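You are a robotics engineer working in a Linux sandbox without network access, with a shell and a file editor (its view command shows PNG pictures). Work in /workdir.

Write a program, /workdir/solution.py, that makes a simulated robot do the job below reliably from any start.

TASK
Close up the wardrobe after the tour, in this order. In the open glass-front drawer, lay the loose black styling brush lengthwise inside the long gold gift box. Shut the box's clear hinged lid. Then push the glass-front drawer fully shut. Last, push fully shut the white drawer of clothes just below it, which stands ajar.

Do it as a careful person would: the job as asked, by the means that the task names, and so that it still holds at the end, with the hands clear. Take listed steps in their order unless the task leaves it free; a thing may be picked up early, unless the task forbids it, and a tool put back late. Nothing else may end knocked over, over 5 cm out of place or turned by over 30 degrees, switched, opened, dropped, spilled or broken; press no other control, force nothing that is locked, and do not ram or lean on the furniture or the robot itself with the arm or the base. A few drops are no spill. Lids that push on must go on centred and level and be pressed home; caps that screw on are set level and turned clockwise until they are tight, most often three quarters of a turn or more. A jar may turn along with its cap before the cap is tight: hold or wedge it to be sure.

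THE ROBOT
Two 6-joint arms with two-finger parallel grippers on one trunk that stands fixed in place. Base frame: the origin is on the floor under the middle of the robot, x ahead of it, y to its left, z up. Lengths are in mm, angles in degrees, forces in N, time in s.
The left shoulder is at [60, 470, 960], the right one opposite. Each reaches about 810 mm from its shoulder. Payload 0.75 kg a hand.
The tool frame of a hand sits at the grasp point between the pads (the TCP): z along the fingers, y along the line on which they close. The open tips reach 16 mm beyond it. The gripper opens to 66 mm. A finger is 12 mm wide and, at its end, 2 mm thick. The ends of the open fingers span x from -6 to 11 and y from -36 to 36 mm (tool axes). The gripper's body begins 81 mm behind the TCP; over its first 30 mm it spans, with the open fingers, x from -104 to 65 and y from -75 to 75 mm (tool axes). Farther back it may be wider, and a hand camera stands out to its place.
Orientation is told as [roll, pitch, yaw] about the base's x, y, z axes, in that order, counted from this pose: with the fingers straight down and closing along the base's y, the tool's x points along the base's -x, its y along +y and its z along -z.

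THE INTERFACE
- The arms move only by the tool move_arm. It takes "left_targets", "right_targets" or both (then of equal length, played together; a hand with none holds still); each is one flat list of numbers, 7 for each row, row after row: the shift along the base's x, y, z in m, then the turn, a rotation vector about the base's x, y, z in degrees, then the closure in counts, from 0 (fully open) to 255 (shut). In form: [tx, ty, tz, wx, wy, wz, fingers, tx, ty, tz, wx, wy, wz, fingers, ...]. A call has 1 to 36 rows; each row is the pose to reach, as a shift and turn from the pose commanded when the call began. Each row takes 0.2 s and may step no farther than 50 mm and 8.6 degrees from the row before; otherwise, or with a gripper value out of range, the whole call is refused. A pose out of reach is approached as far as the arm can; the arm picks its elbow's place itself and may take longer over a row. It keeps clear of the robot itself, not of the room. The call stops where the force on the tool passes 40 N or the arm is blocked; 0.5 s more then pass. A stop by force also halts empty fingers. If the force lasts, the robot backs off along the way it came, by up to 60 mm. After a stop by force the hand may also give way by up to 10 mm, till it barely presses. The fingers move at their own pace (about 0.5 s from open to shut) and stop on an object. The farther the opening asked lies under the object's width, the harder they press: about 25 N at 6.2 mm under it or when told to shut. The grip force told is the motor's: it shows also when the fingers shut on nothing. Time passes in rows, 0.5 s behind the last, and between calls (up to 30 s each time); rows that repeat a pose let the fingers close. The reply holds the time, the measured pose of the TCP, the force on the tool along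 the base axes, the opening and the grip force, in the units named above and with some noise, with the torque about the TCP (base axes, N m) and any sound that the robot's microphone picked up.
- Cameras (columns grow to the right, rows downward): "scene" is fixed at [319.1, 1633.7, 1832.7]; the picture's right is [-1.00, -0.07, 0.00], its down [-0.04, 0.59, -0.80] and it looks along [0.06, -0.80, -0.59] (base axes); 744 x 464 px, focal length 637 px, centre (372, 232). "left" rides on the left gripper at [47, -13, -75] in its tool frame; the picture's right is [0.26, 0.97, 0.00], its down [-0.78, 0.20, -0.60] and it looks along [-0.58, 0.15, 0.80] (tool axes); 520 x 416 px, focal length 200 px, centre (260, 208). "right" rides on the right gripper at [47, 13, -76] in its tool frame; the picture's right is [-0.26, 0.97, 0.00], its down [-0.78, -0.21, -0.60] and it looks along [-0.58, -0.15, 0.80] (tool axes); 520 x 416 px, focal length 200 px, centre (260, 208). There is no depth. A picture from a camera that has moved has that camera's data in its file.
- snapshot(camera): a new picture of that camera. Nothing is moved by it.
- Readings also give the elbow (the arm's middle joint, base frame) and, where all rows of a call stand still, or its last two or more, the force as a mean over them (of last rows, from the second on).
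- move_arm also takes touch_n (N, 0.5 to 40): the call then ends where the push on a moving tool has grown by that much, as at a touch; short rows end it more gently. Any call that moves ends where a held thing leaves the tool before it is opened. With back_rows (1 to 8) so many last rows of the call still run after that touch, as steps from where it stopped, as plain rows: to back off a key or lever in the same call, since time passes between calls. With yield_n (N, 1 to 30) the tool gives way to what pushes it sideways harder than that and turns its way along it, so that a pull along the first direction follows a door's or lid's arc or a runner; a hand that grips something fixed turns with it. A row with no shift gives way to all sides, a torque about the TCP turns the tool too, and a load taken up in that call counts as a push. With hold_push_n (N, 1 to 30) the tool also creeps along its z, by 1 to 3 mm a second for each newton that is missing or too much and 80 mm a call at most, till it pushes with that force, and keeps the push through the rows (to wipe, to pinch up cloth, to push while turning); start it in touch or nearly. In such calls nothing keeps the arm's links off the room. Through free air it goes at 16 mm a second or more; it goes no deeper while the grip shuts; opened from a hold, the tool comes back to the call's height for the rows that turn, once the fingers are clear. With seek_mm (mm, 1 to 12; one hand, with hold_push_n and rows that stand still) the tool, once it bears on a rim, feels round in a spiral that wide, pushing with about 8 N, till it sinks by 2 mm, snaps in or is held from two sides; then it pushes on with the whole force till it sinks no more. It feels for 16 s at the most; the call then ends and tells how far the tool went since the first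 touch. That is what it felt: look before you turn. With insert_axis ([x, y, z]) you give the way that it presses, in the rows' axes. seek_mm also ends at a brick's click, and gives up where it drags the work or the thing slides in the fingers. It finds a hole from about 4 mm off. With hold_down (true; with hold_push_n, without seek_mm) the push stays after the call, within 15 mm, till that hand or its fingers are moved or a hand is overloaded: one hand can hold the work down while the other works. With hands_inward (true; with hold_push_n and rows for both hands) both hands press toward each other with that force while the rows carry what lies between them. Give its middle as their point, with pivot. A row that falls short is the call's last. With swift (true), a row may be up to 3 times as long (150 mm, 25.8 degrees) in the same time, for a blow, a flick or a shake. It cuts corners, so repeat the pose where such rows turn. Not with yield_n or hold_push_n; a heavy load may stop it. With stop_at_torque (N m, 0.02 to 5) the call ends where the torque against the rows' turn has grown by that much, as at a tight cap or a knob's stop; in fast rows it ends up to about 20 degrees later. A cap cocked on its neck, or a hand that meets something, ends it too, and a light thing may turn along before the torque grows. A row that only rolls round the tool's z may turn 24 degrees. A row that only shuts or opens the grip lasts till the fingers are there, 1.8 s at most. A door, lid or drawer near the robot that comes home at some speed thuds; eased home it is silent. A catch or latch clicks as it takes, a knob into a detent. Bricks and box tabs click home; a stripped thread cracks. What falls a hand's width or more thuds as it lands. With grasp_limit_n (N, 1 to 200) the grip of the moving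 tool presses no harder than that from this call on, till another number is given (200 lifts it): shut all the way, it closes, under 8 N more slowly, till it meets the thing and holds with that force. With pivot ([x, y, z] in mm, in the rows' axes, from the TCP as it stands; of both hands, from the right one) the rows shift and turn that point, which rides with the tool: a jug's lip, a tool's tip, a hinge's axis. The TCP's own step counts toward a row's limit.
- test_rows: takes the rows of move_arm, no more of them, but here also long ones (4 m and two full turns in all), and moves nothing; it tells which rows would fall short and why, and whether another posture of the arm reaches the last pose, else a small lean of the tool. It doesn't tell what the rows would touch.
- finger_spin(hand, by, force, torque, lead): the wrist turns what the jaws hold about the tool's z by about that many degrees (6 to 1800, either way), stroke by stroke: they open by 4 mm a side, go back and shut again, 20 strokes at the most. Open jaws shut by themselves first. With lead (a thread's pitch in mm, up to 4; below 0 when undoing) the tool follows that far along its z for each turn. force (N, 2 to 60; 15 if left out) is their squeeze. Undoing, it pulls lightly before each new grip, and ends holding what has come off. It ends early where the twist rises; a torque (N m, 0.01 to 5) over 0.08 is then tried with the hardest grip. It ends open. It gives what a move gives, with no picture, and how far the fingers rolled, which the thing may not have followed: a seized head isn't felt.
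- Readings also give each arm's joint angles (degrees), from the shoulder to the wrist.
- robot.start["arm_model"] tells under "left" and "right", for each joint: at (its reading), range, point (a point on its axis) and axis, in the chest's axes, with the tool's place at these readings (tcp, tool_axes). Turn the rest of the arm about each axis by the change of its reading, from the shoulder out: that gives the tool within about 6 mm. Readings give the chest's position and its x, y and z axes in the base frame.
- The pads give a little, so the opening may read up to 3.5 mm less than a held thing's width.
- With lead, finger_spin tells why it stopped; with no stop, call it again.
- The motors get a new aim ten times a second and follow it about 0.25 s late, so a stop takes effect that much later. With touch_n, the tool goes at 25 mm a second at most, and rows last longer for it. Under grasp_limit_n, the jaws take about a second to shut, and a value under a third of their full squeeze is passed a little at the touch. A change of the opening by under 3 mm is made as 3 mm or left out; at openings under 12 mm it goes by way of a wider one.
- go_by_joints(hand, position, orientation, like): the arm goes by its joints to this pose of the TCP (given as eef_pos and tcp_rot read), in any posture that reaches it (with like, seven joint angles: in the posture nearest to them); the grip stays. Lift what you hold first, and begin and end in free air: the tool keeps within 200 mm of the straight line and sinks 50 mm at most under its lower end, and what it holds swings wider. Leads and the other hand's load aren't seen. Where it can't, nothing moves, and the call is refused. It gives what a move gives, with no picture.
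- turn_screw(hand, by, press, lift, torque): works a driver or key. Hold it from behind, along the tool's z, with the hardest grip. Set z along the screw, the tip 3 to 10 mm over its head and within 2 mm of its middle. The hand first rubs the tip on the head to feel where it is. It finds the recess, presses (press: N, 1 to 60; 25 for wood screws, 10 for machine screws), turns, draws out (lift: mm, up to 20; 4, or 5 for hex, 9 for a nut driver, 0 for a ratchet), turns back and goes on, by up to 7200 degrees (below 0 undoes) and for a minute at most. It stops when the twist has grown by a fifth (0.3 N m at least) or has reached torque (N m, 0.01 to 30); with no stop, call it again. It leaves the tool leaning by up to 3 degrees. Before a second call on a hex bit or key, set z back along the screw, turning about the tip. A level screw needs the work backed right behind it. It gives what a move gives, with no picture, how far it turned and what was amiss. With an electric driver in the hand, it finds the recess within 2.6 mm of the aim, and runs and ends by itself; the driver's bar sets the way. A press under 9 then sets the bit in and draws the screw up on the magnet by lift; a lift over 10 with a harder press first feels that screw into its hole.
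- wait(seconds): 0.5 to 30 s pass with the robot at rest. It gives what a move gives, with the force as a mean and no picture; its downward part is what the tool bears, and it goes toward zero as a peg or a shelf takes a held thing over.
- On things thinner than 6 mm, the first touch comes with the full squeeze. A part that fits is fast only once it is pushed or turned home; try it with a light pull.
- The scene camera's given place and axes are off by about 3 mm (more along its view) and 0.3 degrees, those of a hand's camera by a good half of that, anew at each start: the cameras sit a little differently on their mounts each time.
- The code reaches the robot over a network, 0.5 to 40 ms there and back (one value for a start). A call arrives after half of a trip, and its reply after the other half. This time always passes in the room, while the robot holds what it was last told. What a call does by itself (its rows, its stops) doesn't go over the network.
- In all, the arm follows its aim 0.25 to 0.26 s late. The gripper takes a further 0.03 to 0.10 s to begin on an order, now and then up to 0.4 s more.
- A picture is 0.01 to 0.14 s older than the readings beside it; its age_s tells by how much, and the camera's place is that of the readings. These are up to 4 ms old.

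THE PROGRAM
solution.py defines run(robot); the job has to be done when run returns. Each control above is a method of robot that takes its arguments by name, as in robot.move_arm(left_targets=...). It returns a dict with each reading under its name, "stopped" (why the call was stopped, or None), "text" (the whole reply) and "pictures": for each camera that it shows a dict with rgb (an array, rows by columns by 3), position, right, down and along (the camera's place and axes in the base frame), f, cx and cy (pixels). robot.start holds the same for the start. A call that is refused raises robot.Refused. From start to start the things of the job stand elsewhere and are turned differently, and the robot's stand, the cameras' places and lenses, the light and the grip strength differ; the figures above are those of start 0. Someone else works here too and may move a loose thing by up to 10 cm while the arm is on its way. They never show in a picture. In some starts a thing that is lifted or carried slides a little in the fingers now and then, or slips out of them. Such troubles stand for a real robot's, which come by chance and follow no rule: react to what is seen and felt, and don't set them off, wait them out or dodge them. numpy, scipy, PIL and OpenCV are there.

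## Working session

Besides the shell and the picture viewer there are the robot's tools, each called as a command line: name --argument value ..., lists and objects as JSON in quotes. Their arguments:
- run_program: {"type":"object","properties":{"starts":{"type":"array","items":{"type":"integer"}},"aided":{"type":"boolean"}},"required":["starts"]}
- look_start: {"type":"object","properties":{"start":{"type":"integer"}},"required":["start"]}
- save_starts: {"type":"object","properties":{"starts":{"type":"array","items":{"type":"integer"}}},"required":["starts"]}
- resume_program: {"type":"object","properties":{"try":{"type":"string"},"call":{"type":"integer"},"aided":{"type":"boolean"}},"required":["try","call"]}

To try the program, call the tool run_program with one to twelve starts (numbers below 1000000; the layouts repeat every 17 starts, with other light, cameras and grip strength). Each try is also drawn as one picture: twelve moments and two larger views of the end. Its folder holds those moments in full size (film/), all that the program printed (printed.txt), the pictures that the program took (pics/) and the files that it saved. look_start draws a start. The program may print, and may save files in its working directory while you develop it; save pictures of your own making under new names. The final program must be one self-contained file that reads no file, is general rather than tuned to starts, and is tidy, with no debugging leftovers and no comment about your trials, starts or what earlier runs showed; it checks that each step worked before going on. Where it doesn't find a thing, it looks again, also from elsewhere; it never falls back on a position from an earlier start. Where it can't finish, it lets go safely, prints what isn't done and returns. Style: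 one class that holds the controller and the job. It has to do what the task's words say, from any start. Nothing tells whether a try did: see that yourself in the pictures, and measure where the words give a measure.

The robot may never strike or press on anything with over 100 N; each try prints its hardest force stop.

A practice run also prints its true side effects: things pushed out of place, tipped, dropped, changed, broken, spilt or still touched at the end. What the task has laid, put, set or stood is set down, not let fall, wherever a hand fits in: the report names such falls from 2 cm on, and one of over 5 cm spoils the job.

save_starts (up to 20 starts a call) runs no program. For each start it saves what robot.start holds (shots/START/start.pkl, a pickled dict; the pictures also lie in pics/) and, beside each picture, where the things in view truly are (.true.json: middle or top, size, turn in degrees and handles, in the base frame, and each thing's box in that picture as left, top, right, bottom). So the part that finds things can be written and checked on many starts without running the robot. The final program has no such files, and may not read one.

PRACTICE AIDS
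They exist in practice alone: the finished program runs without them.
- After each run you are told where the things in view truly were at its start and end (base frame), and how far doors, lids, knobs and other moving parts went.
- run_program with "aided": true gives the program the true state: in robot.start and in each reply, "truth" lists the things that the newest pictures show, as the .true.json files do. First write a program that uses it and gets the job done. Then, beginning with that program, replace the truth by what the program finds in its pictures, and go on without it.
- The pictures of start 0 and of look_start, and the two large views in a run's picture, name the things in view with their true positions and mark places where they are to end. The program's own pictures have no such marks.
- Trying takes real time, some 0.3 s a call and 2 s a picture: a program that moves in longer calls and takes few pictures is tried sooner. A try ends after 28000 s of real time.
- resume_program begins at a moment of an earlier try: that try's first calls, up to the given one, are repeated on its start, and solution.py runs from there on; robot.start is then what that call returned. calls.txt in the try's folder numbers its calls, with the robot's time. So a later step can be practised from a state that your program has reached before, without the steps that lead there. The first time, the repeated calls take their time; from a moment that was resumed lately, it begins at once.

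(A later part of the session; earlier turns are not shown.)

```bash
cd /workdir && sed -n 1,420p solution.py
```

```text
"""Lays the styling brush in the gift box, shuts the box's lid and pushes both drawers home.

Poses are 4 x 4 matrices in mm. Unless named otherwise they are given in the drawer's frame: x (u) points into
the wardrobe from the glass front, y (v) runs along the glass to the left, z is the height over the room's floor.
"""
import contextlib
import itertools

import cv2
import numpy as np
from numpy.linalg import inv, norm


def twist(values):
    """Pose from a shift and a rotation vector in degrees."""
    T = np.eye(4)
    T[:3, 3] = values[:3]
    T[:3, :3] = cv2.Rodrigues(np.radians(np.array(values[3:], float)))[0]
    return T


def frame(position=(0, 0, 0), **turns):
    """Pose at a position, turned about its own axes in the order named."""
    T = twist([*position, 0, 0, 0])
    for axis, angle in turns.items():
        T = T @ twist([0, 0, 0, *np.eye(3)['xyz'.index(axis)] * angle])
    return T


def rotvec(T):
    return np.degrees(cv2.Rodrigues(np.ascontiguousarray(T[:3, :3]))[0].ravel())


def step_between(a, b):
    """Shift and rotation vector, in the outer axes, that take pose a to pose b."""
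    return np.r_[b[:3, 3] - a[:3, 3], rotvec(b[:3, :3] @ a[:3, :3].T)]


def stepped(T, step):
    moved = twist([0, 0, 0, *step[3:]]) @ T
    moved[:3, 3] = T[:3, 3] + step[:3]
    return moved


def raised(T, by):
    return frame((0, 0, by)) @ T


def at_height(T, z):
    return raised(T, z - T[2, 3])


def carry(T, points):
    return np.asarray(points, float) @ T[:3, :3].T + T[:3, 3]


def yaw_of(T):
    return np.degrees(np.arctan2(T[1, 0], T[0, 0]))


def outline(stations):
    """Closed outline from one of its two mirrored halves."""
    half = np.array(stations, float)
    return np.vstack([half * (1, -1, 1), half[::-1], half[:1] * (1, -1, 1)])


def edge(corners, channel, side, bleed, spacing=8.0, weight=1.0):
    """Samples along a polyline: point, tangent, way to the side where the channel is high, channel, weight,
    and by how many pixels that side bleeds over the edge in a picture."""
    rows = []
    for a, b in zip(np.array(corners[:-1], float), np.array(corners[1:], float)):
        count = max(1, round(norm(b - a) / spacing))
        tangent = (b - a) / norm(b - a)
        high = side * np.cross(tangent, (0, 0, 1))
        rows += [[*(a + (b - a) * (i + 0.5) / count), *tangent, *high, channel, weight, bleed] for i in range(count)]
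    return np.array(rows)


# Picture channels.
LIGHT, GOLD, PINK, TEAL, SILVER, WARM = range(6)

# The wardrobe. Blocks are given by their least and greatest corners.
FLOOR = 686.0
GLASS_TOP = 838.0
GLASS_CONTRAST = 0.02
CABINET = 362.0
LOW_DRAWER_AJAR = 90.0
BOX_CORNER_V = -334.0
MIDDLE = 100.0
FAR = 2000.0
WALLS = [0, 2, 3]
OBSTACLES = np.array([
    [(-FAR, -FAR, 0), (3, FAR, GLASS_TOP)],  # glass front
    [(0, -FAR, 0), (FAR, FAR, FLOOR - 10)],  # drawer's floor
    [(CABINET, -FAR, 0), (FAR, FAR, FAR)],  # cabinet
    [(0, -FAR, 0), (FAR, -450, 812)],  # drawer's side
    [(188, -FAR, 0), (FAR, 0, 772)],  # from here on, the drawer's stored contents
    [(188, 0, 0), (FAR, FAR, 762)],
    [(225, 100, 0), (FAR, FAR, 803)],
    [(140, 225, 0), (FAR, FAR, 732)],
    [(0, 355, 0), (FAR, FAR, 772)]])

# The box: origin in the middle of its rim, x toward the hinge.
RIM = 748.0
BOX_FLOOR = -42.0
HINGE = np.array([47.0, 0.0, 1.0])
LID = 94.0
LID_OPEN = 130.0
BOX_ROOM = (95.0, 102.0)
BOX_BLOCKS = np.array([
    [(-53, -112, -FAR), (-45, 112, -4)],
    [(45, -112, -FAR), (53, 112, -4)],
    [(-53, -114, -FAR), (53, -105, -4)],
    [(-53, 105, -FAR), (53, 114, -4)],
    *([(47 + 0.8 * z, -112, -FAR), (110, 112, z)] for z in range(5, 76, 10))])
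BOX_EDGES = np.vstack(
    [edge([(43.3 * s, -105 * s, 0), (43.3 * s, 105 * s, 0)], GOLD, 1, 0.6) for s in (-1, 1)]
    + [edge([(40 * s, 106.7 * s, 0), (-40 * s, 106.7 * s, 0)], LIGHT, 1, 0.7, 10, 0.5) for s in (-1, 1)]
    + [edge([(a + s, 108.6 * s, 0), (a - s, 108.6 * s, 0)], GOLD, -1, 0.6, weight=3)
       for a in (-45.5, 46) for s in (-1, 1)])

# The brush: origin in its middle, x from the head to the handle.
BRUSH_HALF_HEIGHT = 19.0
BRUSH_Z = FLOOR + BRUSH_HALF_HEIGHT
BRUSH_HEAD = (-21.0, 0.0, 6.0)
BRUSH_NECK = (22.0, 0.0, 7.0)
BESIDE_NECK = np.array([19.0, 18.0, 1.0])
BESIDE_HEAD = np.array([-35.0, 31.0, 19.0])
PUSH = 38.0
EDGEWISE = (29.0, 48.5)
CARRY = 22.0
DANGLE = 125.0
BRUSH_OUTLINE = outline([(-97, 10, 6), (-79.3, 21.7, 6), (-49.3, 26.8, 6), (-14, 24, 6),
                         (13, 12.6, 4.8), (30.5, 9.9, 4.8), (80.4, 11.6, 4.5), (97, 7, 4.5)])
STRIPE = outline([(-74.3, 1.5, 17.6), (-71, 3.8, 17.6), (-46, 5.5, 19), (-15.8, 4.1, 17.8), (-12.2, 1.5, 17.8)])
STRIPE_EDGES = edge(STRIPE, PINK, -1, 1.2, 4)
STRIPE_EDGES[:, 10] += 3 * np.abs(STRIPE_EDGES[:, 6])
BRUSH_EDGES = np.vstack([edge(BRUSH_OUTLINE, LIGHT, 1, -0.6, 6), STRIPE_EDGES])
TUMBLED_Z = BRUSH_Z - 9
TUMBLED_NECK = (22.0, 0.0, 2.0)
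ON_BACK = carry(frame((0, 0, -4), y=5), BRUSH_OUTLINE)
ON_SIDE = BRUSH_OUTLINE * (1, 0.66, 1) + (0, 0, 9)
TUMBLED_EDGES = [edge(corners, LIGHT, 1, -0.6, 6) for corners in (ON_BACK, ON_SIDE)]
TRIM = np.array([(-94, 9, 9.5), (-79.3, 18.6, 13), (-49.3, 23.3, 14.6), (-14, 20.9, 13.7),
                 (13, 11, 8.8), (30.5, 8.6, 8), (80.4, 9.6, 8.2)])
ASKEW = [(725, 0), (770, 0), (727, 17), (727, -17), (748, 14), (748, -14), (742, 28), (742, -28)]  # height, pitch

# How the brush can lie in the box: its roll, the score of a chance match, the least score, its play lengthwise.
IN_BOX = [(0, 0.28, 0.55, 12.5),  # flat
          (180, 0.28, 0.28, 20),  # on its back
          *((roll, 0.4, 0.55, 12.5) for roll in (28, -28)),  # one side propped on a wall
          *((roll, 0.28, 0.28, FAR) for roll in (58, -58)),  # on its edge
          *((roll, 0.35, 0.35, FAR) for roll in (112, -112))]  # its back leaning on a wall

# The hand, in its tool frame.
DOWN = frame(y=180)
OPEN = 66.0
NARROW = 35.0
ROUND_NECK = 28.0
ASTRIDE = 14.0
EMPTY = 6.0
WRIST = 200.0
FINGER = np.array([(x, y, z) for z, thick, xs in ((16, 2, (-3, 7)), (-7, 11, (-12, 10)), (-30, 20, (-22, 14)),
                                                  (-52, 24, (-31, 24)), (-81, 24, (-31, 24)))
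                   for x in xs for y in (0, thick)], float)
BODY = np.array(
    [(x, y, z) for x in (-27, 22) for y in range(-75, 76, 15) for z in (-81, -94, -107)]
    + [(x, y, z) for x, z in ((47, -71), (65, -81), (57, -95)) for y in (-28, 0, 28)]
    + [(x, y, z) for x, z in ((-50, -84), (-75, -87), (-102, -90), (-111, -114), (-90, -135)) for y in (-21, 21)]
    + [(x, y, z) for x in (-35, 35) for y in (-35, 35) for z in (-140, -170, -200)], float)

# The arm.
JOINTS = [0, 1, 3, 4, 5, 6]
JOINT_FRICTION = np.array([0.17, 0.95, 0.52, 0.23, 0.27, 0.17])
JOINT_MARGIN = np.array([10, 3, 8, 20, 6, 8])
MAX_STRETCH = 568.0
MIN_WRIST_BEND = 16.0
TRAVEL_HEIGHT = 890.0
TRUNK_CLEAR = 190.0  # x in the base frame from which a low hand may lean toward the trunk
SIDE = {'left': 1, 'right': -1}
LOOKOUT = frame((235, 0, 1000), y=10) @ DOWN
REST = {'left': frame((290, 430, 1020)) @ DOWN, 'right': frame((270, -400, 1020)) @ DOWN}


class Unfinished(Exception):
    """A step of the job could not be done."""


class Slipped(Exception):
    """The brush is no longer between the fingers."""


class WardrobeJob:
    """The controller of both arms, their eyes, and the job's steps."""

    def __init__(self, robot):
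        self.robot = robot
        self.reading = robot.start
        chest = np.array(robot.start['chest position'])
        self.chains = {}
        for hand in REST:
            model = robot.start['arm_model'][hand]
            axes = np.array(model['axis'])[JOINTS]
            tool = frame(model['tcp'] + chest)
            tool[:3, :3] = np.array(model['tool_axes']).T
            self.chains[hand] = dict(
                at=np.array(model['at'])[JOINTS], limits=np.array(model['range'])[JOINTS],
                points=np.array(model['point'])[JOINTS] + chest, axes=axes / norm(axes, axis=1, keepdims=True),
                tool=twist([*tool[:3, 3], *rotvec(tool)]))
        self.slack = {hand: np.zeros(6) for hand in REST}
        self.opening = {hand: OPEN for hand in REST}
        self.offset = {hand: np.zeros(6) for hand in REST}
        self.drawer = np.eye(4)
        self.offset_at_box = np.zeros(6)
        self.brush_edges = BRUSH_EDGES
        self.clicked = self.askew = self.tumbled = False
        self.box = self.brush = self.held = self.flush = None

    # ---------------------------------------------------------------- kinematics

    def forward(self, hand, q):
        """Tool pose in the base frame, and its Jacobian per degree."""
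        chain = self.chains[hand]
        T, axes, points = np.eye(4), [], []
        for axis, point, angle in zip(chain['axes'], chain['points'], q - chain['at']):
            axes.append(T[:3, :3] @ axis)
            points.append(carry(T, point))
            link = twist([0, 0, 0, *axis * angle])
            link[:3, 3] = point - link[:3, :3] @ point
            T = T @ link
        T = T @ chain['tool']
        return T, np.vstack([np.radians(np.cross(axes, T[:3, 3] - points)).T, np.transpose(axes)])

    def solve(self, hand, goal, q):
        q = np.array(q, float)
        for _ in range(30):
            T, J = self.forward(hand, q)
            miss = step_between(T, goal)
            if np.abs(miss).max() < 0.01:
                break
            change = np.linalg.solve(J.T @ J + 1e-3 * np.eye(6), J.T @ miss)
            q += change * min(1, 20 / np.abs(change).max())
        return q

    def wrist_from_shoulder(self, hand, goal):
        return carry(self.drawer @ goal, (0, 0, -WRIST)) - self.chains[hand]['points'][1]

    def posture(self, hand, goal):
        """Elbow-up joint angles for a goal."""
        way = self.wrist_from_shoulder(hand, goal)
        goal = self.drawer @ goal
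        q = np.array([np.degrees(np.arctan2(way[1], way[0])) * self.chains[hand]['axes'][0, 2], 30, 90, 0, 60, 0])
        T, J = self.forward(hand, q)
        q[5] = yaw_of(inv(T) @ goal) * (J[3:, 5] @ T[:3, 2])
        q = self.solve(hand, goal, q)
        if abs((q[3] + 180) % 360 - 180) > 90:
            q = q * (1, 1, 1, 1, -1, 1) + (0, 0, 0, 180, 0, 180)
        return (q + 180) % 360 - 180

    def reaches(self, hand, *goals, stretch=MAX_STRETCH, bend=1):
        """Whether the arm gets to all goals with room to spare, the wrist bent down (1) or up (-1)."""
        low, high = self.chains[hand]['limits'].T
        return (all(norm(self.wrist_from_shoulder(hand, goal)) < stretch for goal in goals)
                and all(((low + JOINT_MARGIN < q) & (q < high - JOINT_MARGIN)).all() and q[4] * bend > MIN_WRIST_BEND
                        for q in (self.posture(hand, goal) for goal in goals)))

    @staticmethod
    def fingers(opening):
        return [(FINGER + (0, opening / 2, 0)) * (1, side, 1) for side in (-1, 1)]

    def clearance(self, goal, opening=OPEN, blocks=None):
        """Least distance from the hand at a goal to some blocks; by default, to the drawer and what is kept in it."""
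        points = carry(goal, np.vstack([BODY, *self.fingers(opening)]))
        if blocks is None:
            blocks = np.vstack([OBSTACLES, BOX_BLOCKS + self.box[:3, 3]])
        beyond = np.maximum(blocks[:, None, 0] - points, points - blocks[:, None, 1])
        return (norm(np.maximum(beyond, 0), axis=2) + np.minimum(beyond.max(2), 0)).min()

    # ---------------------------------------------------------------- motion

    def read_pose(self, hand):
        roll, pitch, yaw = self.reading[hand + '_tcp_rot']
        return frame(self.reading[hand + '_eef_pos'], z=yaw, y=pitch, x=roll) @ DOWN

    def tool(self, hand):
        """Where the tool is, corrected by what its camera last saw."""
        return stepped(inv(self.drawer) @ self.read_pose(hand), self.offset[hand])

    def joints(self, hand):
        return self.solve(hand, self.read_pose(hand), np.array(self.reading[hand + '_joint angles'])[JOINTS])

    def send(self, hand, steps, **options):
        closure = round(255 * (1 - np.clip(self.opening[hand] / OPEN, 0, 1)))
        rows = [float(value) for step in steps for value in (*step[:3] / 1000, *step[3:], closure)]
        self.reading = self.robot.move_arm(**{hand + '_targets': rows}, **options)
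        self.clicked |= any(line.startswith('heard') and 'click' in line for line in self.reading['text'].splitlines())
        empty = self.reading['left_width'] < EMPTY or 'left the tool' in str(self.reading['stopped'])
        if self.held is not None and empty:
            self.brush, self.held = self.tool('left') @ self.held, None
            raise Slipped
        return not self.reading['stopped']

    def move(self, hand, *goals, speed=150, **options):
        """Straight moves through the goals, each joint led by its friction. False if the move was stopped."""
        path = [self.read_pose(hand)]
        for goal in goals:
            start = path[-1]
            step = step_between(start, self.drawer @ stepped(goal, -self.offset[hand]))
            count = int(max(1, np.ceil(norm(step[:3]) * 5 / speed), np.ceil(norm(step[3:]) / 6.5)))
            path += [stepped(start, step * (i + 1) / count) for i in range(count)]
        for first in range(1, len(path), 24):
            q = before = self.joints(hand)
            slack = self.slack[hand]
            aims = [self.forward(hand, q + slack)[0]]
            for pose in path[first:first + 24]:
                after = self.solve(hand, pose, q)
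                q, slack = after, np.clip(slack + 12 * (after - q), -JOINT_FRICTION, JOINT_FRICTION)
                last = aims[-1]
                step = step_between(last, self.forward(hand, q + slack)[0])
                count = int(max(1, np.ceil(norm(step[:3]) / 48), np.ceil(norm(step[3:]) / 8.3)))
                aims += [stepped(last, step * (i + 1) / count) for i in range(count)]
            if not self.send(hand, [step_between(aims[0], aim) for aim in aims[1:37]], **options):
                self.slack[hand] = np.zeros(6)
                return False
            now = self.joints(hand)
            self.slack[hand] = np.where(np.abs(now - before) > 0.4, slack,
                                        np.clip(q + slack - now, -JOINT_FRICTION, JOINT_FRICTION))
        return True

    def distance(self, hand, goal):
        return norm(self.tool(hand)[:3, 3] - goal[:3, 3])

    def settle(self, hand, goal, within=1.5, speed=90):
        """Moves to a goal and corrects until the readings agree with it. False if the way is blocked."""
        stops = 0
        for leeway in np.linspace(0, 2, 9) ** 2:
            stops += not self.move(hand, goal, speed=30 if stops else speed)
            if self.distance(hand, goal) < within + leeway or stops == 2:
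                break
        return self.distance(hand, goal) < within + 4

    def travel(self, hand, goal, within=5.0, height=TRAVEL_HEIGHT):
        """Rises, crosses over to a goal, turning the way that the joints allow, and settles there."""
        self.offset[hand] = np.zeros(6)
        for speed in (180, 70, 50):
            now = self.tool(hand)
            start, end = (at_height(pose, max(pose[2, 3], height)) for pose in (now, goal))
            q0, q1 = self.solve(hand, self.drawer @ start, self.joints(hand)), self.posture(hand, end)
            path = [start] if now[2, 3] < height - 5 else []
            for share in np.linspace(0, 1, 2 + int(np.abs(q1 - q0).max() / 45))[1:]:
                pose = inv(self.drawer) @ self.forward(hand, q0 + share * (q1 - q0))[0]
                pose[:3, 3] = start[:3, 3] + share * (end - start)[:3, 3]
                path.append(pose)
            if self.move(hand, *path, speed=speed):
                return self.distance(hand, goal) < within or self.settle(hand, goal, within)
        return False

    def swing(self, hand, goal):
        """Goes to a goal by the joints, which lets the wrist bend over to its other side."""
        pose = self.drawer @ goal @ inv(DOWN)
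        angles = np.r_[np.degrees([np.arctan2(pose[2, 1], pose[2, 2]), -np.arcsin(pose[2, 0])]), yaw_of(pose)]
        after = self.posture(hand, goal)
        self.reading = self.robot.go_by_joints(hand=hand, position=pose[:3, 3].tolist(), orientation=angles.tolist(),
                                               like=np.insert(after, 2, 0).tolist())
        self.slack[hand] = np.clip(after - self.joints(hand), -JOINT_FRICTION, JOINT_FRICTION)

    def grip(self, opening, hand='left', **options):
        self.opening[hand] = opening
        self.send(hand, [np.zeros(6)] * 3, **options)

    def rest(self, hand):
        if norm(self.read_pose(hand)[:3, 3] - REST[hand][:3, 3]) > 60:
            self.travel(hand, inv(self.drawer) @ REST[hand], within=25)

    def take_turn(self, hand):
        """Gets the other hand out of this one's way."""
        self.rest('left' if hand == 'right' else 'right')

    # ---------------------------------------------------------------- seeing

    @staticmethod
    def channels(rgb, glint):
        """Brightness and colour measures, freed from exposure, colour cast and bright lines up to glint pixels wide."""
        picture = rgb.astype(np.float32) + 4
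        colours = picture[::4, ::4].reshape(-1, 3)
        level = colours.mean(1)
        colours = colours[(level >= np.percentile(level[level < 250], 40)) & (level < 250)]
        tints = np.log(colours / colours.mean(1, keepdims=True))
        cast = np.median(tints, 0)
        for radius in (0.12, 0.06, 0.04):
            near = np.abs(tints - cast).max(1) < radius
            cast = tints[near].mean(0) if near.any() else cast
        picture *= 130 / np.percentile(level, 85) / np.exp(cast)
        r, g, b = cv2.GaussianBlur(picture, (0, 0), 0.7).transpose(2, 0, 1)
        grey = (r + g + b) / 3
        light = np.log(grey + 10)
        yellow = 2.5 * (np.minimum(r, 1.1 * g) - b) / (grey + 60)
        pink = 5 * (r - g - np.abs(g - b) / 2) / (grey + 40)
        matt = cv2.morphologyEx(light, cv2.MORPH_OPEN, cv2.getStructuringElement(cv2.MORPH_ELLIPSE, (glint, glint)))
        teal = np.clip((g - r) / (grey + 40), -0.04, 0.1)
        silver = cv2.dilate(np.maximum(light - matt - 2 * cv2.dilate(np.maximum(yellow, 0), None), 0), None)
        warm = np.clip(3 * np.log((r + g) / (2 * b)), -0.3, 0.6)
        return [matt, yellow + 0.5 * light, np.maximum(pink, -0.04), teal, silver, warm]

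    def look(self, camera):
        """A new picture, with the camera's pose; a hand's own fingers are blanked."""
        picture = self.robot.snapshot(camera=camera)['pictures'][camera]
        pose = frame(picture['position'])
        pose[:3, :3] = np.transpose([picture['right'], picture['down'], picture['along']])
        view = dict(maps=self.channels(picture['rgb'], 7 if camera in REST else 3), camera=inv(self.drawer) @ pose,
                    f=picture['f'], centre=np.array([picture['cx'], picture['cy']]))
        if camera in REST:
            view['camera'] = self.tool(camera) @ inv(self.read_pose(camera)) @ pose
            for finger in self.fingers(self.reading[camera + '_width']):
                view = self.hide(view, carry(self.tool(camera), finger))
        return view

    @staticmethod
    def project(view, points, shift=np.eye(4)):
        local = carry(inv(shift @ view['camera']), points)
```

View /workdir/runs/078_start1036/film.png

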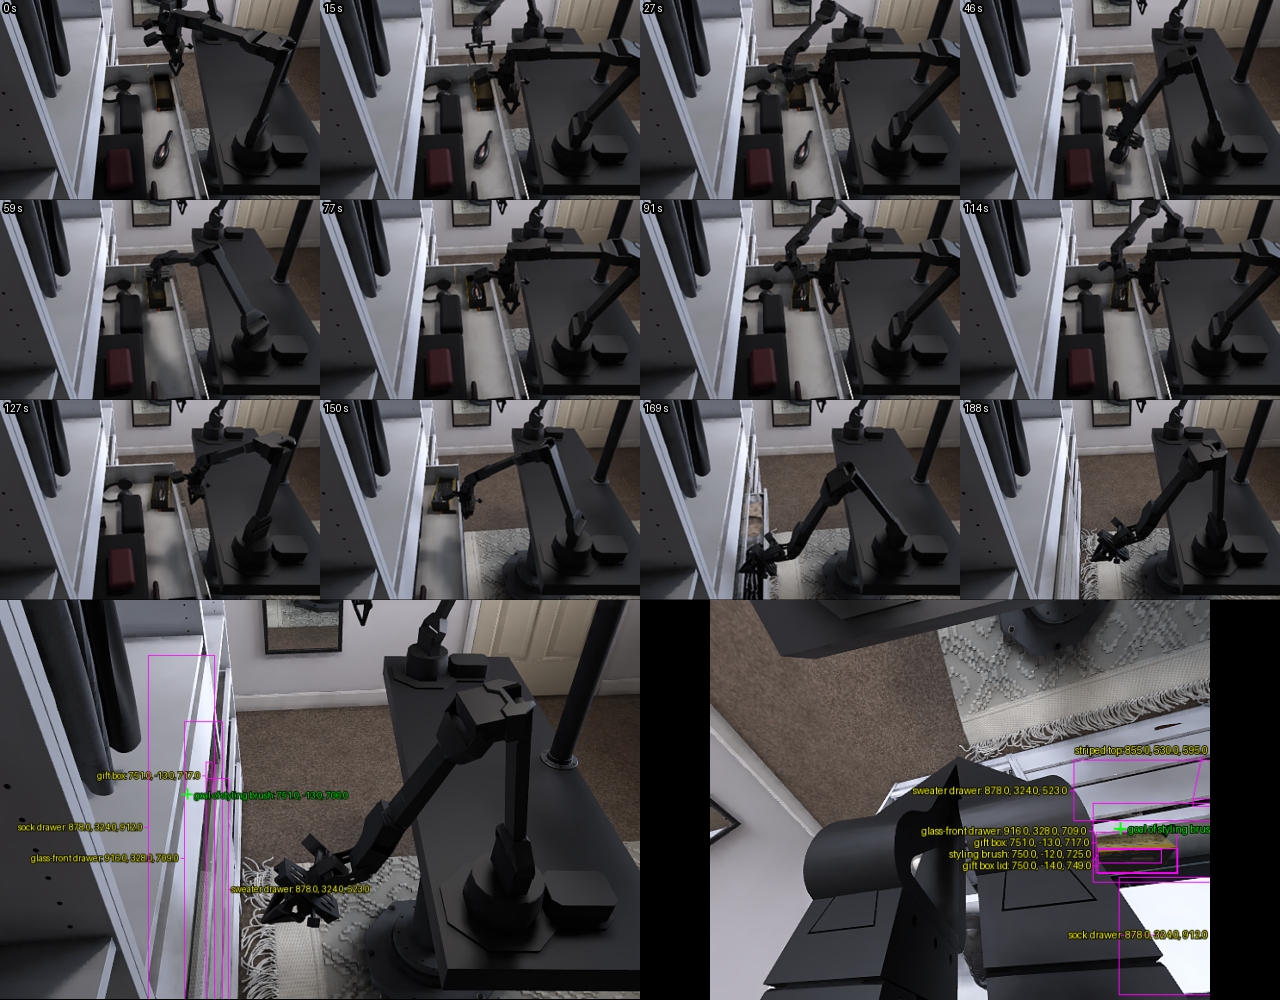

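```bash
cd /workdir && cmp solution.py runs/078_start1036/solution.py && echo same; cut -c1-220 runs/078_start1036/calls.txt | head -220
```

```text
same
1 0.0 s snapshot
2 3.2 s move_arm
3 7.2 s move_arm
4 7.2 s snapshot
5 11.5 s move_arm
6 15.1 s move_arm
7 15.1 s snapshot
8 18.6 s move_arm
9 18.6 s snapshot
10 20.7 s move_arm
11 21.4 s move_arm
12 21.5 s snapshot
13 22.9 s move_arm
14 23.9 s move_arm
15 26.6 s move_arm
16 28.2 s move_arm
17 31.9 s move_arm
18 35.8 s move_arm
19 35.8 s snapshot
20 39.1 s move_arm
21 39.9 s move_arm
22 39.9 s snapshot
23 41.9 s move_arm
24 43.0 s move_arm
25 43.1 s snapshot
26 44.1 s move_arm
27 45.6 s move_arm
28 45.6 s snapshot
29 47.4 s move_arm
30 47.5 s snapshot
31 48.5 s move_arm
32 50.4 s move_arm
33 51.5 s move_arm
34 52.5 s move_arm
35 52.5 s snapshot
36 54.9 s move_arm
37 54.9 s snapshot
38 56.4 s move_arm
39 59.3 s move_arm
40 60.1 s move_arm
41 60.1 s snapshot
42 61.2 s move_arm
43 61.2 s snapshot
44 62.6 s move_arm
45 62.6 s snapshot
46 63.5 s move_arm
47 64.2 s move_arm
48 65.1 s move_arm
49 65.8 s move_arm
50 67.5 s move_arm
51 69.2 s move_arm
52 70.6 s move_arm
53 71.4 s move_arm
54 71.4 s snapshot
55 76.7 s move_arm
56 80.3 s move_arm
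57 80.3 s snapshot
58 83.2 s move_arm
59 84.7 s move_arm
60 85.5 s move_arm
61 86.3 s move_arm
62 90.8 s move_arm
63 92.8 s move_arm
64 94.7 s move_arm
65 96.6 s move_arm
66 98.6 s move_arm
67 99.9 s move_arm
68 104.0 s move_arm
69 104.9 s move_arm
70 105.0 s snapshot
71 107.6 s move_arm
72 109.1 s move_arm
73 113.7 s move_arm
74 115.6 s move_arm
75 117.6 s move_arm
76 119.5 s move_arm
77 120.8 s move_arm
78 124.4 s move_arm
79 126.5 s move_arm
80 127.3 s move_arm
81 127.3 s snapshot
82 128.1 s move_arm
83 129.7 s move_arm
84 131.4 s move_arm
85 132.4 s move_arm
86 135.0 s move_arm
87 136.4 s move_arm
88 137.6 s move_arm
89 138.7 s move_arm
90 139.9 s move_arm
91 141.1 s move_arm
92 142.3 s move_arm
93 143.4 s move_arm
94 144.6 s move_arm
95 145.7 s move_arm
96 146.8 s move_arm
97 148.0 s move_arm
98 149.2 s move_arm
99 150.3 s move_arm
100 151.6 s move_arm
101 152.6 s move_arm
102 153.5 s move_arm
103 154.6 s move_arm
104 155.4 s move_arm
105 155.4 s snapshot
106 156.6 s move_arm
107 159.2 s go_by_joints
108 161.1 s move_arm
109 162.9 s move_arm
110 166.0 s move_arm
111 169.2 s move_arm
112 170.3 s move_arm
113 171.5 s move_arm
114 172.9 s move_arm
115 175.5 s move_arm
116 177.2 s move_arm
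117 178.8 s move_arm
118 182.8 s move_arm
119 184.3 s move_arm
120 185.4 s move_arm
121 188.4 s move_arm
```

```bash
cd /workdir && for d in runs/078_*; do echo "== $d $(tail -1 $d/calls.txt)"; ls $d/pics/*.png $d/pics/*.jpg 2>/dev/null | xargs -n1 basename | sed 's/\.png//; s/\.jpg//' | tr '\n' ' '; echo; awk '{printf "%s", ($4=="snapshot"?"S":($4=="move_arm"?".":"J"))}' $d/calls.txt; echo; done
```

```text
== runs/078_start1020 109 145.3 s move_arm
000_left 000_right 000_scene 001_scene 005_left 007_left 011_left 024_left 026_left 030_left 033_left 037_left 046_left 048_left 053_left 055_left 060_left 066_left 070_left 081_left 110_left 
S..S.S..S..........S.S..S..S..S.......S.S...S.S...S....S..S........S.......................S.J...............
== runs/078_start1021 113 168.0 s move_arm
000_left 000_right 000_scene 001_scene 005_left 009_right 011_right 015_right 023_left 025_left 029_left 034_left 037_left 043_left 047_left 049_left 053_left 059_left 062_left 069_left 071_left 076_left 078_left 085_left 092_left 096_right 108_left 118_left 
S..S..S.S..S.....S.S..S....S.S....S..S.S..S....S..S.....S.S...S.S.....S.....S..S........S.......S.J..............
== runs/078_start1022 116 182.6 s move_arm
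000_left 000_right 000_scene 001_scene 005_left 010_right 012_right 016_right 028_left 032_left 035_left 039_left 042_left 047_left 050_left 056_left 061_left 065_left 068_left 074_left 079_left 084_left 086_left 091_left 097_left 101_right 113_left 122_left 
S..S...S.S..S.........S..S..S..S..S...S.S....S...S..S..S....S...S...S.S...S....S..S........S.......S.J..............
== runs/078_start1023 122 189.3 s move_arm
000_left 000_right 000_scene 001_scene 005_left 010_right 012_right 015_right 023_left 025_left 029_left 035_left 038_left 042_left 046_left 052_left 055_left 061_left 066_left 072_left 075_left 080_left 085_left 090_left 093_left 096_left 102_left 106_right 119_left 129_left 
S..S...S.S.S.....S.S..S....S..S..S...S....S.S....S...S....S..S...S...S...S.S..S....S..S.........S........S.J..............
== runs/078_start1024 97 160.8 s move_arm
000_left 000_right 000_scene 001_scene 005_left 009_right 011_right 015_right 034_left 037_left 042_left 045_left 048_left 052_left 057_left 062_left 066_left 068_left 074_left 078_right 090_left 099_left 
S..S..S.S..S...............S.S...S..S.S...S...S...S..S.S....S..S........S.......S.J..............
== runs/078_start1025 141 202.5 s move_arm
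000_left 000_right 000_scene 001_scene 005_left 009_right 011_right 015_right 025_left 030_right 032_right 036_right 048_left 051_left 054_left 059_left 066_left 072_left 074_left 080_left 084_left 087_left 091_left 094_left 096_left 102_left 104_left 109_left 112_left 115_left 121_left 126_right 139_left 149_left 
S..S..S.S..S.......S...S.S..S.........S.S..S...S.....S....S.S....S..S..S..S..S.S....S.S...S..S..S....S...S.........S........S.J..............
== runs/078_start1026 127 203.0 s move_arm
000_left 000_right 000_scene 001_scene 005_left 009_right 011_right 015_right 019_left 023_right 025_right 028_right 035_left 039_left 042_left 046_left 050_left 056_left 059_left 065_left 070_left 074_left 076_left 081_left 086_left 091_left 093_left 100_left 106_left 112_right 124_left 135_left 
S..S..S.S..S..S..S.S.S.....S..S..S..S...S....S.S....S...S..S.S...S...S...S.S.....S....S....S.........S........S.J..............
== runs/078_start1033 107 147.3 s move_arm
000_left 000_right 000_scene 001_scene 006_left 008_left 012_left 024_left 026_left 030_left 033_left 036_left 042_left 044_left 050_left 054_left 057_left 062_left 067_left 069_left 074_left 076_left 078_left 084_left 088_left 098_left 107_left 
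S...S.S..S.........S.S..S..S.S....S.S....S..S..S...S...S.S...S.S.S....S..S.......S.......S.J...............
== runs/078_start1034 160 232.2 s move_arm
000_left 000_right 000_scene 001_scene 005_left 010_right 012_right 016_right 028_left 031_left 034_left 038_left 042_left 050_left 052_left 056_left 059_left 062_left 068_left 071_left 074_left 078_left 080_left 085_left 089_left 092_left 095_left 100_left 104_left 107_left 110_left 113_left 119_left 123_left 126_left 130_left 132_left 139_left 145_left 149_right 161_left 171_left 
S..S...S.S..S.........S.S..S..S...S.....S.S..S..S.S....S.S..S..S.S...S..S..S.S....S..S.S..S..S....S...S.S...S.S.....S....S..S.........S........S.J..............
== runs/078_start1036 121 188.4 s move_arm
000_left 000_right 000_scene 001_scene 005_left 009_right 011_right 015_right 024_left 028_left 031_left 035_left 037_left 043_left 045_left 050_left 052_left 054_left 065_left 069_right 086_right 100_left 127_left 
S..S..S.S..S......S..S..S..S.S....S.S...S.S.S........S..S............S..........S.......................S.J..............
```

```bash
cd /workdir && sed -n 760,1267p solution.py
```

```text
    def box_shift(self):
        """How far the box has to go for the hand's width to fit both between it and the glass and behind it."""
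        return np.clip(self.box[0, 3], *BOX_ROOM) - self.box[0, 3]

    def slide_box(self):
        """Slides the box away from the glass or toward it, with the open fingers against the inside of its wall."""
        hand = self.box_hand()
        if hand != 'left':
            self.find_box(hand)
        need = self.box_shift()
        way = np.sign(need)

        def inside():
            return self.within_reach(hand, self.box @ frame((25 * way, 0, 7), y=-6 * way) @ DOWN)

        def see():
            return self.see_box(hand, self.look(hand), (60, 10))

        if abs(need) > 4 and self.approach(hand, inside, see, (125, 35)) and self.settle(hand, inside(), speed=50):
            need = way * np.clip(way * self.box_shift() + 10, min(abs(need), 15), abs(need))
            pushed = frame((12 * way + 1.05 * need, 0, 0)) @ inside()
            self.move(hand, pushed, speed=25)
            self.move(hand, *(frame((-8 * way, 0, rise)) @ pushed for rise in (0, 40)), speed=60)
            self.box = frame((need, 0, 0)) @ self.box

    def make_room(self):
        for _ in range(5):
            if abs(self.box_shift()) < 8:
                return
            self.slide_box()
            self.find_box('left')
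        raise Unfinished('the gift box could not be slid to where the hand fits into it')

    # ---------------------------------------------------------------- the brush

    @staticmethod
    def grasp(end, tilt, lean, place=BRUSH_HEAD):
        """Tool pose on the brush; with end 1 the hand's camera is on the handle's side."""
        return frame(place, z=90 * end, y=lean, x=-tilt) @ frame(z=90) @ DOWN @ frame((-2, 0, -7))

    def laying_pose(self, held):
        """Tool pose that has the held brush level and lengthwise in the middle of the box, just over its floor."""
        end = 1 if held[0, 0] > 0 else -1
        along = held[:3, 0] * -end
        across = np.array([0.0, 1, 0]) - along * along[1]
        across *= -1 / norm(across)
        axes = np.eye(4)
        axes[:3] = np.c_[across, along, np.cross(across, along), held[:3, 3]]
        return self.box @ frame((0, 0, BOX_FLOOR + BRUSH_HALF_HEIGHT + 11), y=-3) @ inv(axes)

    def can_lay(self, held, stretch=MAX_STRETCH):
        pose = self.laying_pose(held)
        return self.reaches('left', pose, raised(pose, 100), stretch=stretch)

    def best_grasp(self, brush, grasps, least, opening=OPEN):
        """The first of the (cost, grasp) pairs, cheapest and roomiest first, that the left arm can do."""
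        rated = []
        for cost, grasp in grasps:
            room = self.clearance(brush @ grasp, opening)
            if room >= least:
                rated.append((cost + 2 * max(0, 20 - room) + 25 * ((brush @ grasp)[1, 0] > 0), grasp))
        for _, grasp in sorted(rated, key=lambda pair: pair[0]):
            if self.reaches('left', brush @ grasp, at_height(brush @ grasp, TRAVEL_HEIGHT)):
                return grasp
        return None

    def direct_grasps(self):
        """Grasps with which the brush can go into the box, with their costs."""
        for stretch in (MAX_STRETCH, MAX_STRETCH + 12):
            ways = [(end, tilt) for end in (1, -1) for tilt in range(20, 41 if end == 1 else 36, 5)
                    if self.can_lay(inv(self.grasp(end, tilt, 0)), stretch)]
            if ways:
                break
        return [(abs(tilt - 28) + abs(lean), self.grasp(end, tilt, lean))
                for end, tilt in ways for lean in range(-9, 10, 3)]

    def other_grasps(self, place=BRUSH_HEAD):
        """Grasps that serve to move the brush to a better place, with the hand's body clear of it."""
        grasps = [(abs(lean) + abs(tilt - 15) / 3, self.grasp(end, tilt, lean, place))
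                  for end in (1, -1) for tilt in range(-30, 55 if self.askew else 31, 6) for lean in range(-15, 16, 5)]
        return [(cost, grasp) for cost, grasp in grasps
                if all(z > 25 or abs(x) > 105 for x, _, z in carry(grasp, BODY))]

    def choose_grasp(self):
        """A grasp on the brush as it lies, or None; the opening for it, and whether it will do for the box."""
        grasp = self.best_grasp(self.brush, self.direct_grasps(), 12)
        if grasp is not None and abs(self.box_shift()) < 10:
            return grasp, OPEN, True
        cramped = [(BRUSH_HEAD, OPEN, 3), (BRUSH_NECK, NARROW, 0), (BRUSH_HEAD, OPEN, -4)]
        on_floor = [(BRUSH_HEAD, OPEN, 9)] + [(TUMBLED_NECK, NARROW, 0)] * bool(self.tumbled)
        for place, opening, least in on_floor if self.brush_free() else cramped:
            grasp = self.best_grasp(self.brush, self.other_grasps(place), least, opening)
            if grasp is not None:
                break
        return grasp, opening, False

    def reach_for(self, grasp, opening=OPEN):
        """Takes the left hand to a pose on the brush, sighting it between the fingers. False if it isn't there."""
        hand, aside = 'left', frame((0, -130 * (self.brush @ grasp)[2, 1], 0))
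        least = min(0, self.clearance(self.brush @ grasp, opening) - 5)

        def aim():
            return self.brush @ grasp

        def see():
            return self.see_brush(self.look(hand)) and self.clearance(aim(), opening) > least

        self.opening[hand] = OPEN
        self.travel(hand, at_height(aim() @ aside, TRAVEL_HEIGHT), within=15)
        if not self.approach(hand, lambda: aim() @ aside, see, [130]):
            return False
        self.opening[hand] = opening
        self.move(hand, raised(aim(), 110))
        if self.tumbled:
            return self.approach(hand, aim, see, [45]) and self.settle(hand, aim(), speed=40)
        return self.approach(hand, aim, see, [45, 0])

    def pick(self, grasp, opening=OPEN):
        """Takes the brush up, gripping by degrees so that it doesn't roll. False if it has to be looked for again."""
        hand = 'left'
        if not self.reach_for(grasp, opening):
            return False
        self.held = inv(self.tool(hand)) @ self.brush
        for force in (6, 200):
            self.grip(0, grasp_limit_n=force)
        height = BRUSH_Z + CARRY if self.brush_free() else RIM + (DANGLE if opening == NARROW else 38)
        lift = max(CARRY, height - carry(self.brush, BRUSH_OUTLINE)[:, 2].min())
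        self.move(hand, raised(self.tool(hand), lift), speed=80)
        self.see_held()
        return True

    def plan_push(self):
        """Poses astride the brush, at the start and the end of one fingertip's push, and the opening for them."""
        way = 1 if (MIDDLE - carry(self.brush, BRUSH_HEAD)[0]) * self.brush[0, 1] > 0 else -1
        place, openings = (BESIDE_HEAD, [OPEN]) if self.tumbled else (BESIDE_NECK, [OPEN, 48, NARROW])
        plans = []
        for end, tilt, lean, opening in itertools.product((1, -1), range(-24, 25, 12), range(-30, 31, 5), openings):
            if carry(self.brush, place)[2] - opening * abs(np.sin(np.radians(lean))) < FLOOR + 1:
                continue
            stroke = [self.grasp(end, tilt, lean * share, place * (1, -way, 1) + (0, way * by, 0))
                      @ frame((0, -way * end * opening / 2, -9)) for by, share in ((0, 1), (PUSH, 0.35))]
            poses = [self.brush @ pose for pose in stroke]
            room = min(self.clearance(pose, opening) for pose in poses)
            cost = abs(lean) + abs(tilt - 12) / 2 + 5 * max(0, 18 - room) + 25 * (poses[0][1, 0] > 0)
            plans.append((cost, room, poses, stroke, opening))
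        for _, room, poses, stroke, opening in sorted(plans, key=lambda plan: plan[0]):
            if room > 0 and self.reaches('left', *poses, at_height(poses[0], TRAVEL_HEIGHT)):
                return *stroke, opening
        raise Unfinished('the hand does not fit round the brush')

    def push_clear(self):
        """Pushes the brush toward the middle of the drawer, for want of room to grasp it as it lies."""
        start, end, opening = self.plan_push()
        if not self.reach_for(start, opening):
            return False
        back = self.brush @ stepped(end, step_between(end, start) / 7)
        self.move('left', self.brush @ end, back, speed=30)
        self.move('left', raised(self.tool('left'), 60), speed=60)
        return True

    def bring(self, goal):
        """Carries the brush to a pose, keeping low unless it has to be swung round above the glass."""
        hand, now, offset = 'left', self.tool('left'), self.offset['left']
        halfway = inv(self.drawer) @ self.forward(hand, (self.joints(hand) + self.posture(hand, goal)) / 2)[0]
        if abs(step_between(now, halfway)[5]) + abs(step_between(halfway, goal)[5]) > 95:
            self.travel(hand, at_height(goal, TRAVEL_HEIGHT), within=25)
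            self.offset[hand] = offset
        self.move(hand, at_height(goal, max(goal[2, 3], self.tool(hand)[2, 3])), goal, speed=110)
        self.see_held()

    def release(self, opening, rise):
        self.brush, self.held = self.tool('left') @ self.held, None
        self.grip(opening)
        self.move('left', raised(self.tool('left'), rise), speed=rise)

    def free_spot(self):
        """A place in the drawer where the held brush can be laid, and from which it can be taken into the box."""
        grasp, direct, spots = inv(self.held), self.direct_grasps(), []
        for u, v, yaw in itertools.product((75, 92, 100, 108, 116, 128), (-20, 20, 60, 100), (-90, 90)):
            level = frame((u, v, TUMBLED_Z if self.tumbled else BRUSH_Z), z=yaw)
            useful = all(self.best_grasp(frame((off, 0, 0)) @ level, direct, 12) is not None for off in (-4, 4))
            for roll in range(-30, 31, 10):
                spot = raised(level @ frame(x=roll), abs(roll) / 6)
                way = step_between(self.tool('left'), spot @ grasp)
                cost = (1000 * (not self.reaches('left', spot @ grasp)) + 100 * (not useful)
                        + max(0, 18 - self.clearance(spot @ grasp)) ** 2 + roll ** 2 / 10
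                        + abs(u - MIDDLE) / 2 + abs(way[5]) / 3 + abs(way[1]) / 20)
                spots.append((cost, spot))
        return min(spots, key=lambda entry: entry[0])[1]

    def put_aside(self):
        spot = self.free_spot()
        self.bring(raised(spot @ inv(self.held), CARRY))
        self.settle('left', raised(spot @ inv(self.held), 3), within=3, speed=50)
        self.release(OPEN, 90)

    def stroke(self, hand, step):
        """Comes down on the top of a brush that stands on its edge, and drags that sideways to roll the brush flat."""
        self.move(hand, raised(self.tool(hand), -27), touch_n=8)
        self.move(hand, stepped(self.tool(hand), step), speed=20, hold_push_n=6)

    def roll_over(self, way):
        """Puts down a brush that is held on its edge, and rolls it flat."""
        hand = 'left'
        self.put_aside()
        self.grip(ASTRIDE)
        self.move(hand, raised(self.tool(hand), FLOOR + 62 - self.tip()[2]), speed=60)
        self.stroke(hand, np.array([30 * way, 0, 0, 0, 0, 0]))
        self.move(hand, raised(self.tool(hand), 60), speed=60)

    def brush_free(self):
        """Whether the brush, as last seen, is down on the floor and clear of the box."""
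        _, v, z = carry(self.brush, BRUSH_OUTLINE).T
        return v.min() > self.box[1, 3] + 135 and z.max() < RIM

    def find_brush(self):
        """Looks where the brush was last seen, then along the drawer. If it lies askew, the look must be from above."""
        def over_brush():
            return np.clip(self.brush[1, 3], -280, 300)

        for v in (over_brush(), 60, -120, -280, 220):
            for _ in range(2):
                if not self.spot_brush(self.look_from('left', (110, v, TRAVEL_HEIGHT)), v):
                    break
                if not self.askew or abs(over_brush() - v) < 60:
                    return
                v = over_brush()
        raise Unfinished('the brush was not found')

    def fetch_brush(self):
        """Ends with the brush in the left hand, held so that it can go into the box."""
        misses, ways = 0, itertools.cycle((1, -1))
        for _ in range(12):
            if misses % 2 == 0:
                if self.brush_free():
                    self.make_room()
                self.find_brush()
            grasp, opening, direct = self.choose_grasp()
            done = self.push_clear() if grasp is None else self.pick(grasp, opening)
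            misses = 0 if done else misses + 1
            if self.held is None:
                continue
            if EDGEWISE[0] < self.reading['left_width'] < EDGEWISE[1]:
                self.roll_over(next(ways))
            elif not direct or not self.can_lay(self.held, MAX_STRETCH + 22):
                self.put_aside()
            else:
                return
        raise Unfinished('the brush could not be picked up')

    def lay_brush(self):
        """Lowers the held brush into the box and lets go. Puts it aside if that can't be done as things stand."""
        hand, before = 'left', frame((np.clip(100 - self.box[0, 3], -25, 5), 245, 0))

        def aim():
            return self.laying_pose(self.held)

        def see():
            return self.see_box(hand, self.see_held(stripe_only=True), (20, 4)) and abs(self.box_shift()) < 14

        self.bring(before @ raised(aim(), -5))
        self.offset[hand] = self.offset_at_box
        if self.move(hand, before @ raised(aim(), 60), speed=100):
            self.move(hand, raised(aim(), 60), speed=120)
        if self.approach(hand, aim, see, (47, 25, 0)):
            self.release(self.reading[hand + '_width'] + 7, 55)
        else:
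            self.move(hand, at_height(self.tool(hand), 810), speed=80)
            self.put_aside()

    def plan_in_box(self, places, opening):
        """A hand and its poses at some places (x, y, z, yaw) in the box's frame, its body between glass and lid."""
        plans = []
        for hand, end, tilt in itertools.product(REST, (0, 180), range(-10, 36, 5)):
            poses = [frame(place, y=np.clip(-0.8 * place[0], -14, 14), x=-tilt, z=yaw - end) @ DOWN
                     for *place, yaw in places]
            room = min(self.clearance(self.box @ pose, opening, OBSTACLES) for pose in poses)
            if room > 2:
                plans.append((abs(tilt - 10) + 12 * (hand == 'right') + end / 20 + 3 * max(0, 20 - room), hand, poses))
        for _, hand, poses in sorted(plans, key=lambda plan: plan[0]):
            if self.reaches(hand, *(raised(self.box @ pose, rise) for pose in poses for rise in (0, 120))):
                return hand, *poses
        raise Unfinished('no hand reaches the brush that stands on its edge in the box')

    def reach_into_box(self, hand, pose, opening):
        """Takes a hand to a pose in the box's frame, sighting the box on the way. False if it doesn't get there."""
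        def aim():
            return self.box @ pose

        def see():
            return self.see_box(hand, self.look(hand), (14, 10))

        if hand != 'left':
            self.find_box(hand)
        offset = self.offset[hand]
        self.travel(hand, at_height(aim(), RIM + 115), within=10, height=RIM + 110)
        self.offset[hand] = offset
        if not self.approach(hand, aim, see, [100 - pose[2, 3]]):
            return False
        self.opening[hand] = opening
        return self.approach(hand, aim, see, [40 - pose[2, 3]]) and self.settle(hand, aim(), within=3, speed=40)

    def tip_flat(self, brush, roll, room):
        """Rolls down a brush that stands on its edge in the box, where it would keep the lid open.

        Given room between bristles and wall, it is stroked that way; else it is drawn from the wall by its neck."""
        if self.box_shift() * brush[0, 3] < 0:
            self.make_room()
        way, yaw, handle = np.sign(roll * brush[0, 1]), yaw_of(brush) % 180, np.sign(brush[1, 0])
        head, neck = carry(brush, [(-46, 0, 0), (35, -4 * np.sign(roll), 0)])
        if 19 - way * head[0] > room:
            top = head[0] + way * (73 - abs(roll)) / 3
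            hand, start, end = self.plan_in_box([(top + way * by, head[1], 36, yaw) for by in (0, 26)], ASTRIDE)
            if self.reach_into_box(hand, start, ASTRIDE):
                self.stroke(hand, step_between(start, end))
        else:
            places = [(neck[0], neck[1], -8, yaw), (-17 * way, 35 * handle, -6, 90 - 5 * way * handle)]
            hand, start, end = self.plan_in_box(places, ROUND_NECK)
            if self.reach_into_box(hand, start, ROUND_NECK):
                self.grip(0, hand, grasp_limit_n=12)
                self.move(hand, self.box @ end, speed=25)
                self.grip(ROUND_NECK, hand, grasp_limit_n=200)
        self.move(hand, raised(self.tool(hand), 60), speed=60)

    def stow_brush(self):
        found, rooms = None, itertools.cycle((22, 13))
        for _ in range(10):
            if found:
                self.tip_flat(*found, next(rooms))
            else:
                with contextlib.suppress(Slipped):
                    self.fetch_brush()
                    self.lay_brush()
            found = self.see_in_box(self.find_box('left'))
            if found and found[1] % 180 == 0:
                return
        raise Unfinished('the brush could not be laid in the box')

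    # ---------------------------------------------------------------- the lid

    def lid_path(self, hand):
        """Tool poses whose fingertips come down behind the lid and follow it round until it lies on the box."""
        side, tip = SIDE[hand], frame((-5, 0, -16))
        angles = np.radians(np.linspace(LID_OPEN, 8, 10))
        back = HINGE + (20 - LID * np.cos(angles[0]), 0, LID * np.sin(angles[0]) - 20)
        points = [back + (0, 0, 60), back]
        for angle in angles:
            radius, under = (LID, 18) if angle > np.pi / 2 else (80, 0)
            points.append(HINGE + (-radius * np.cos(angle), 0, radius * np.sin(angle) - under))
        plans = []
        for nearer in (0, 25, 50):
            box = self.box @ frame((0, side * nearer, 0))
            last = self.within_reach(hand, box @ frame(points[-1], y=12) @ DOWN @ tip) @ inv(tip)
            for yaw, lean, tilt in itertools.product(range(-90, 91, 30), (0, 8, -8), range(0, 41, 5)):
                first = box @ frame(back, x=-side * tilt, y=lean, z=side * yaw) @ DOWN
                turn = step_between(first, last)[3:]
                path = [stepped(first, np.r_[carry(box, point) - first[:3, 3], turn * share]) @ tip
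                        for point, share in zip(points, np.clip(np.linspace(-0.4, 1.3, len(points)), 0, 1))]
                room = min(self.clearance(pose, 0, OBSTACLES[WALLS]) for pose in path[1:6])
                cost = tilt / 2 + abs(yaw - 45) / 5 + abs(lean - 3) + nearer / 5 + 2 * max(0, 45 - room)
                plans.append((cost, room, path))
        for _, room, path in sorted(plans, key=lambda plan: plan[0]):
            if room > 12 and self.reaches(hand, *path[:5], stretch=MAX_STRETCH - 12):
                return path
        raise Unfinished('the hand cannot get behind the lid')

    def press_lid(self, hand):
        """Presses harder and harder on the lid until its catch clicks."""
        for force in (8, 15, 22, 29):
            self.send(hand, [np.zeros(6)] * 7, hold_push_n=force)
            if self.clicked:
                return

    def shut_lid(self):
        hand = self.box_hand()
        self.clicked = False
        for _ in range(3):
            self.find_box(hand)
            path = self.lid_path(hand)
            self.opening[hand] = 0
            self.move(hand, at_height(path[0], 880), speed=80)
            if self.settle(hand, path[1], within=4, speed=70) and self.move(hand, *path[2:], speed=60):
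                self.press_lid(hand)
            self.move(hand, raised(self.tool(hand), 60), speed=80)
            if self.clicked:
                return
        raise Unfinished('the lid did not click shut')

    # ---------------------------------------------------------------- the drawers

    def shoulder(self):
        return carry(inv(self.drawer), self.chains['left']['points'][1])

    @staticmethod
    def fingertip_at(u, v, z, lean, roll=0):
        """The shut fingers' tip at a point, leaning from the vertical toward the wardrobe."""
        return frame((u, v, z), y=-lean) @ DOWN @ frame(z=roll) @ frame((0, 0, -16))

    def tip(self):
        return carry(self.tool('left'), (0, 0, 16))

    def push_to(self, pose_at, u, speed):
        """Pushes on to u, starting anew, level and firmly, after each stop by force as long as that gains way."""
        goal = pose_at(u)
        lowest = goal[2, 3] - 25
        for _ in range(40):
            before = self.tip()[0]
            done = self.move('left', goal, speed=speed)
            if done or self.tip()[0] - before < 1.2:
                return done
            goal, speed = at_height(goal, max(self.tool('left')[2, 3], lowest)), max(speed, 22)
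        return False

    def push_home(self, pose_at, front, home):
        """Pushes a drawer until it yields no more, and draws back. Returns how far in that is, or None if not home."""
        for _ in range(2):
            self.settle('left', pose_at(front - 35), within=5)
            self.push_to(pose_at, front + 10, speed=40)
            self.push_to(pose_at, CABINET - 35, speed=55)
            stalled = not self.push_to(pose_at, CABINET + 50, speed=13)
            front = self.tip()[0]
            self.move('left', frame((-35, 0, 0)) @ self.tool('left'), speed=60)
            if stalled and front > home - 22:
                return front
        return None

    def shut_glass_drawer(self):
        """Pushes with upright fingers while the glass is near the robot, and then with the hand laid level."""
        hand = 'left'
        self.take_turn(hand)
        self.opening[hand] = 0
        shoulder = self.shoulder()
        halfway = shoulder[0] + 385

        def upright(u):
            v = shoulder[1] - 260
            ahead = carry(self.drawer, (u, v, 0))[0] - TRUNK_CLEAR
            return self.fingertip_at(u, v, GLASS_TOP - 24, np.clip(ahead / 1.5, -8, 10))

        def level(u):
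            return self.fingertip_at(u, shoulder[1], GLASS_TOP - 35, 65, 90)

        expected = 0
        for gap in (22, 16, 12, 22, 16, 12):
            self.travel(hand, raised(upright(expected - 25), 50))
            front = self.see_glass()
            if front is None:
                expected = max(expected - 80, 0) if expected else 30
            elif front > halfway - 25:
                break
            elif (self.settle(hand, raised(upright(front - gap), 45), within=3)
                  and self.settle(hand, upright(front - gap), within=3, speed=50)):
                self.push_to(upright, front + 15, speed=40)
                self.push_to(upright, halfway, speed=60)
                expected = self.tip()[0]
                self.move(hand, upright(expected - 25))
        else:
            raise Unfinished('the glass-front drawer did not move in')
        self.move(hand, raised(upright(halfway - 50), 110))
        self.swing(hand, raised(level(min(front, halfway) - 45), 120))
        self.flush = self.push_home(level, min(front, halfway), CABINET - 8)
        if self.flush is None:
            raise Unfinished('the glass-front drawer sticks')

    def shut_low_drawer(self):
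        hand, v = 'left', self.shoulder()[1]
        for z, lean in zip(np.linspace(602, 618, 7), np.linspace(54, 48, 7)):
            if self.reaches(hand, self.fingertip_at(CABINET, v, z, lean, 90), bend=-1):
                break

        def low(u):
            return self.fingertip_at(u, v, z, lean, 90)

        front = self.flush - LOW_DRAWER_AJAR
        self.move(hand, at_height(low(front - 35), 780))
        if self.push_home(low, front, self.flush) is None:
            raise Unfinished('the white drawer sticks')
        self.move(hand, low(front - 35), at_height(low(front - 35), 850))

    # ---------------------------------------------------------------- the job

    def let_go(self):
        """Lays down what is held and lifts both hands clear."""
        if self.held is not None:
            with contextlib.suppress(Slipped):
                self.put_aside()
        for hand in REST:
            if self.tool(hand)[2, 3] < TRAVEL_HEIGHT:
                self.move(hand, at_height(self.tool(hand), TRAVEL_HEIGHT), speed=60)

    def run(self):
        steps = [(self.find_drawer, 'finding the drawer'),
                 (self.stow_brush, 'laying the brush in the gift box'),
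                 (self.shut_lid, "shutting the box's lid"),
                 (self.shut_glass_drawer, 'shutting the glass-front drawer'),
                 (self.shut_low_drawer, 'shutting the white drawer')]
        for done, (step, _) in enumerate(steps):
            try:
                step()
            except (Unfinished, self.robot.Refused) as trouble:
                print('Stopped: %s. Not done: %s.' % (trouble, ', '.join(name for _, name in steps[done:])))
                with contextlib.suppress(self.robot.Refused):
                    self.let_go()
                return


def run(robot):
    WardrobeJob(robot).run()
```

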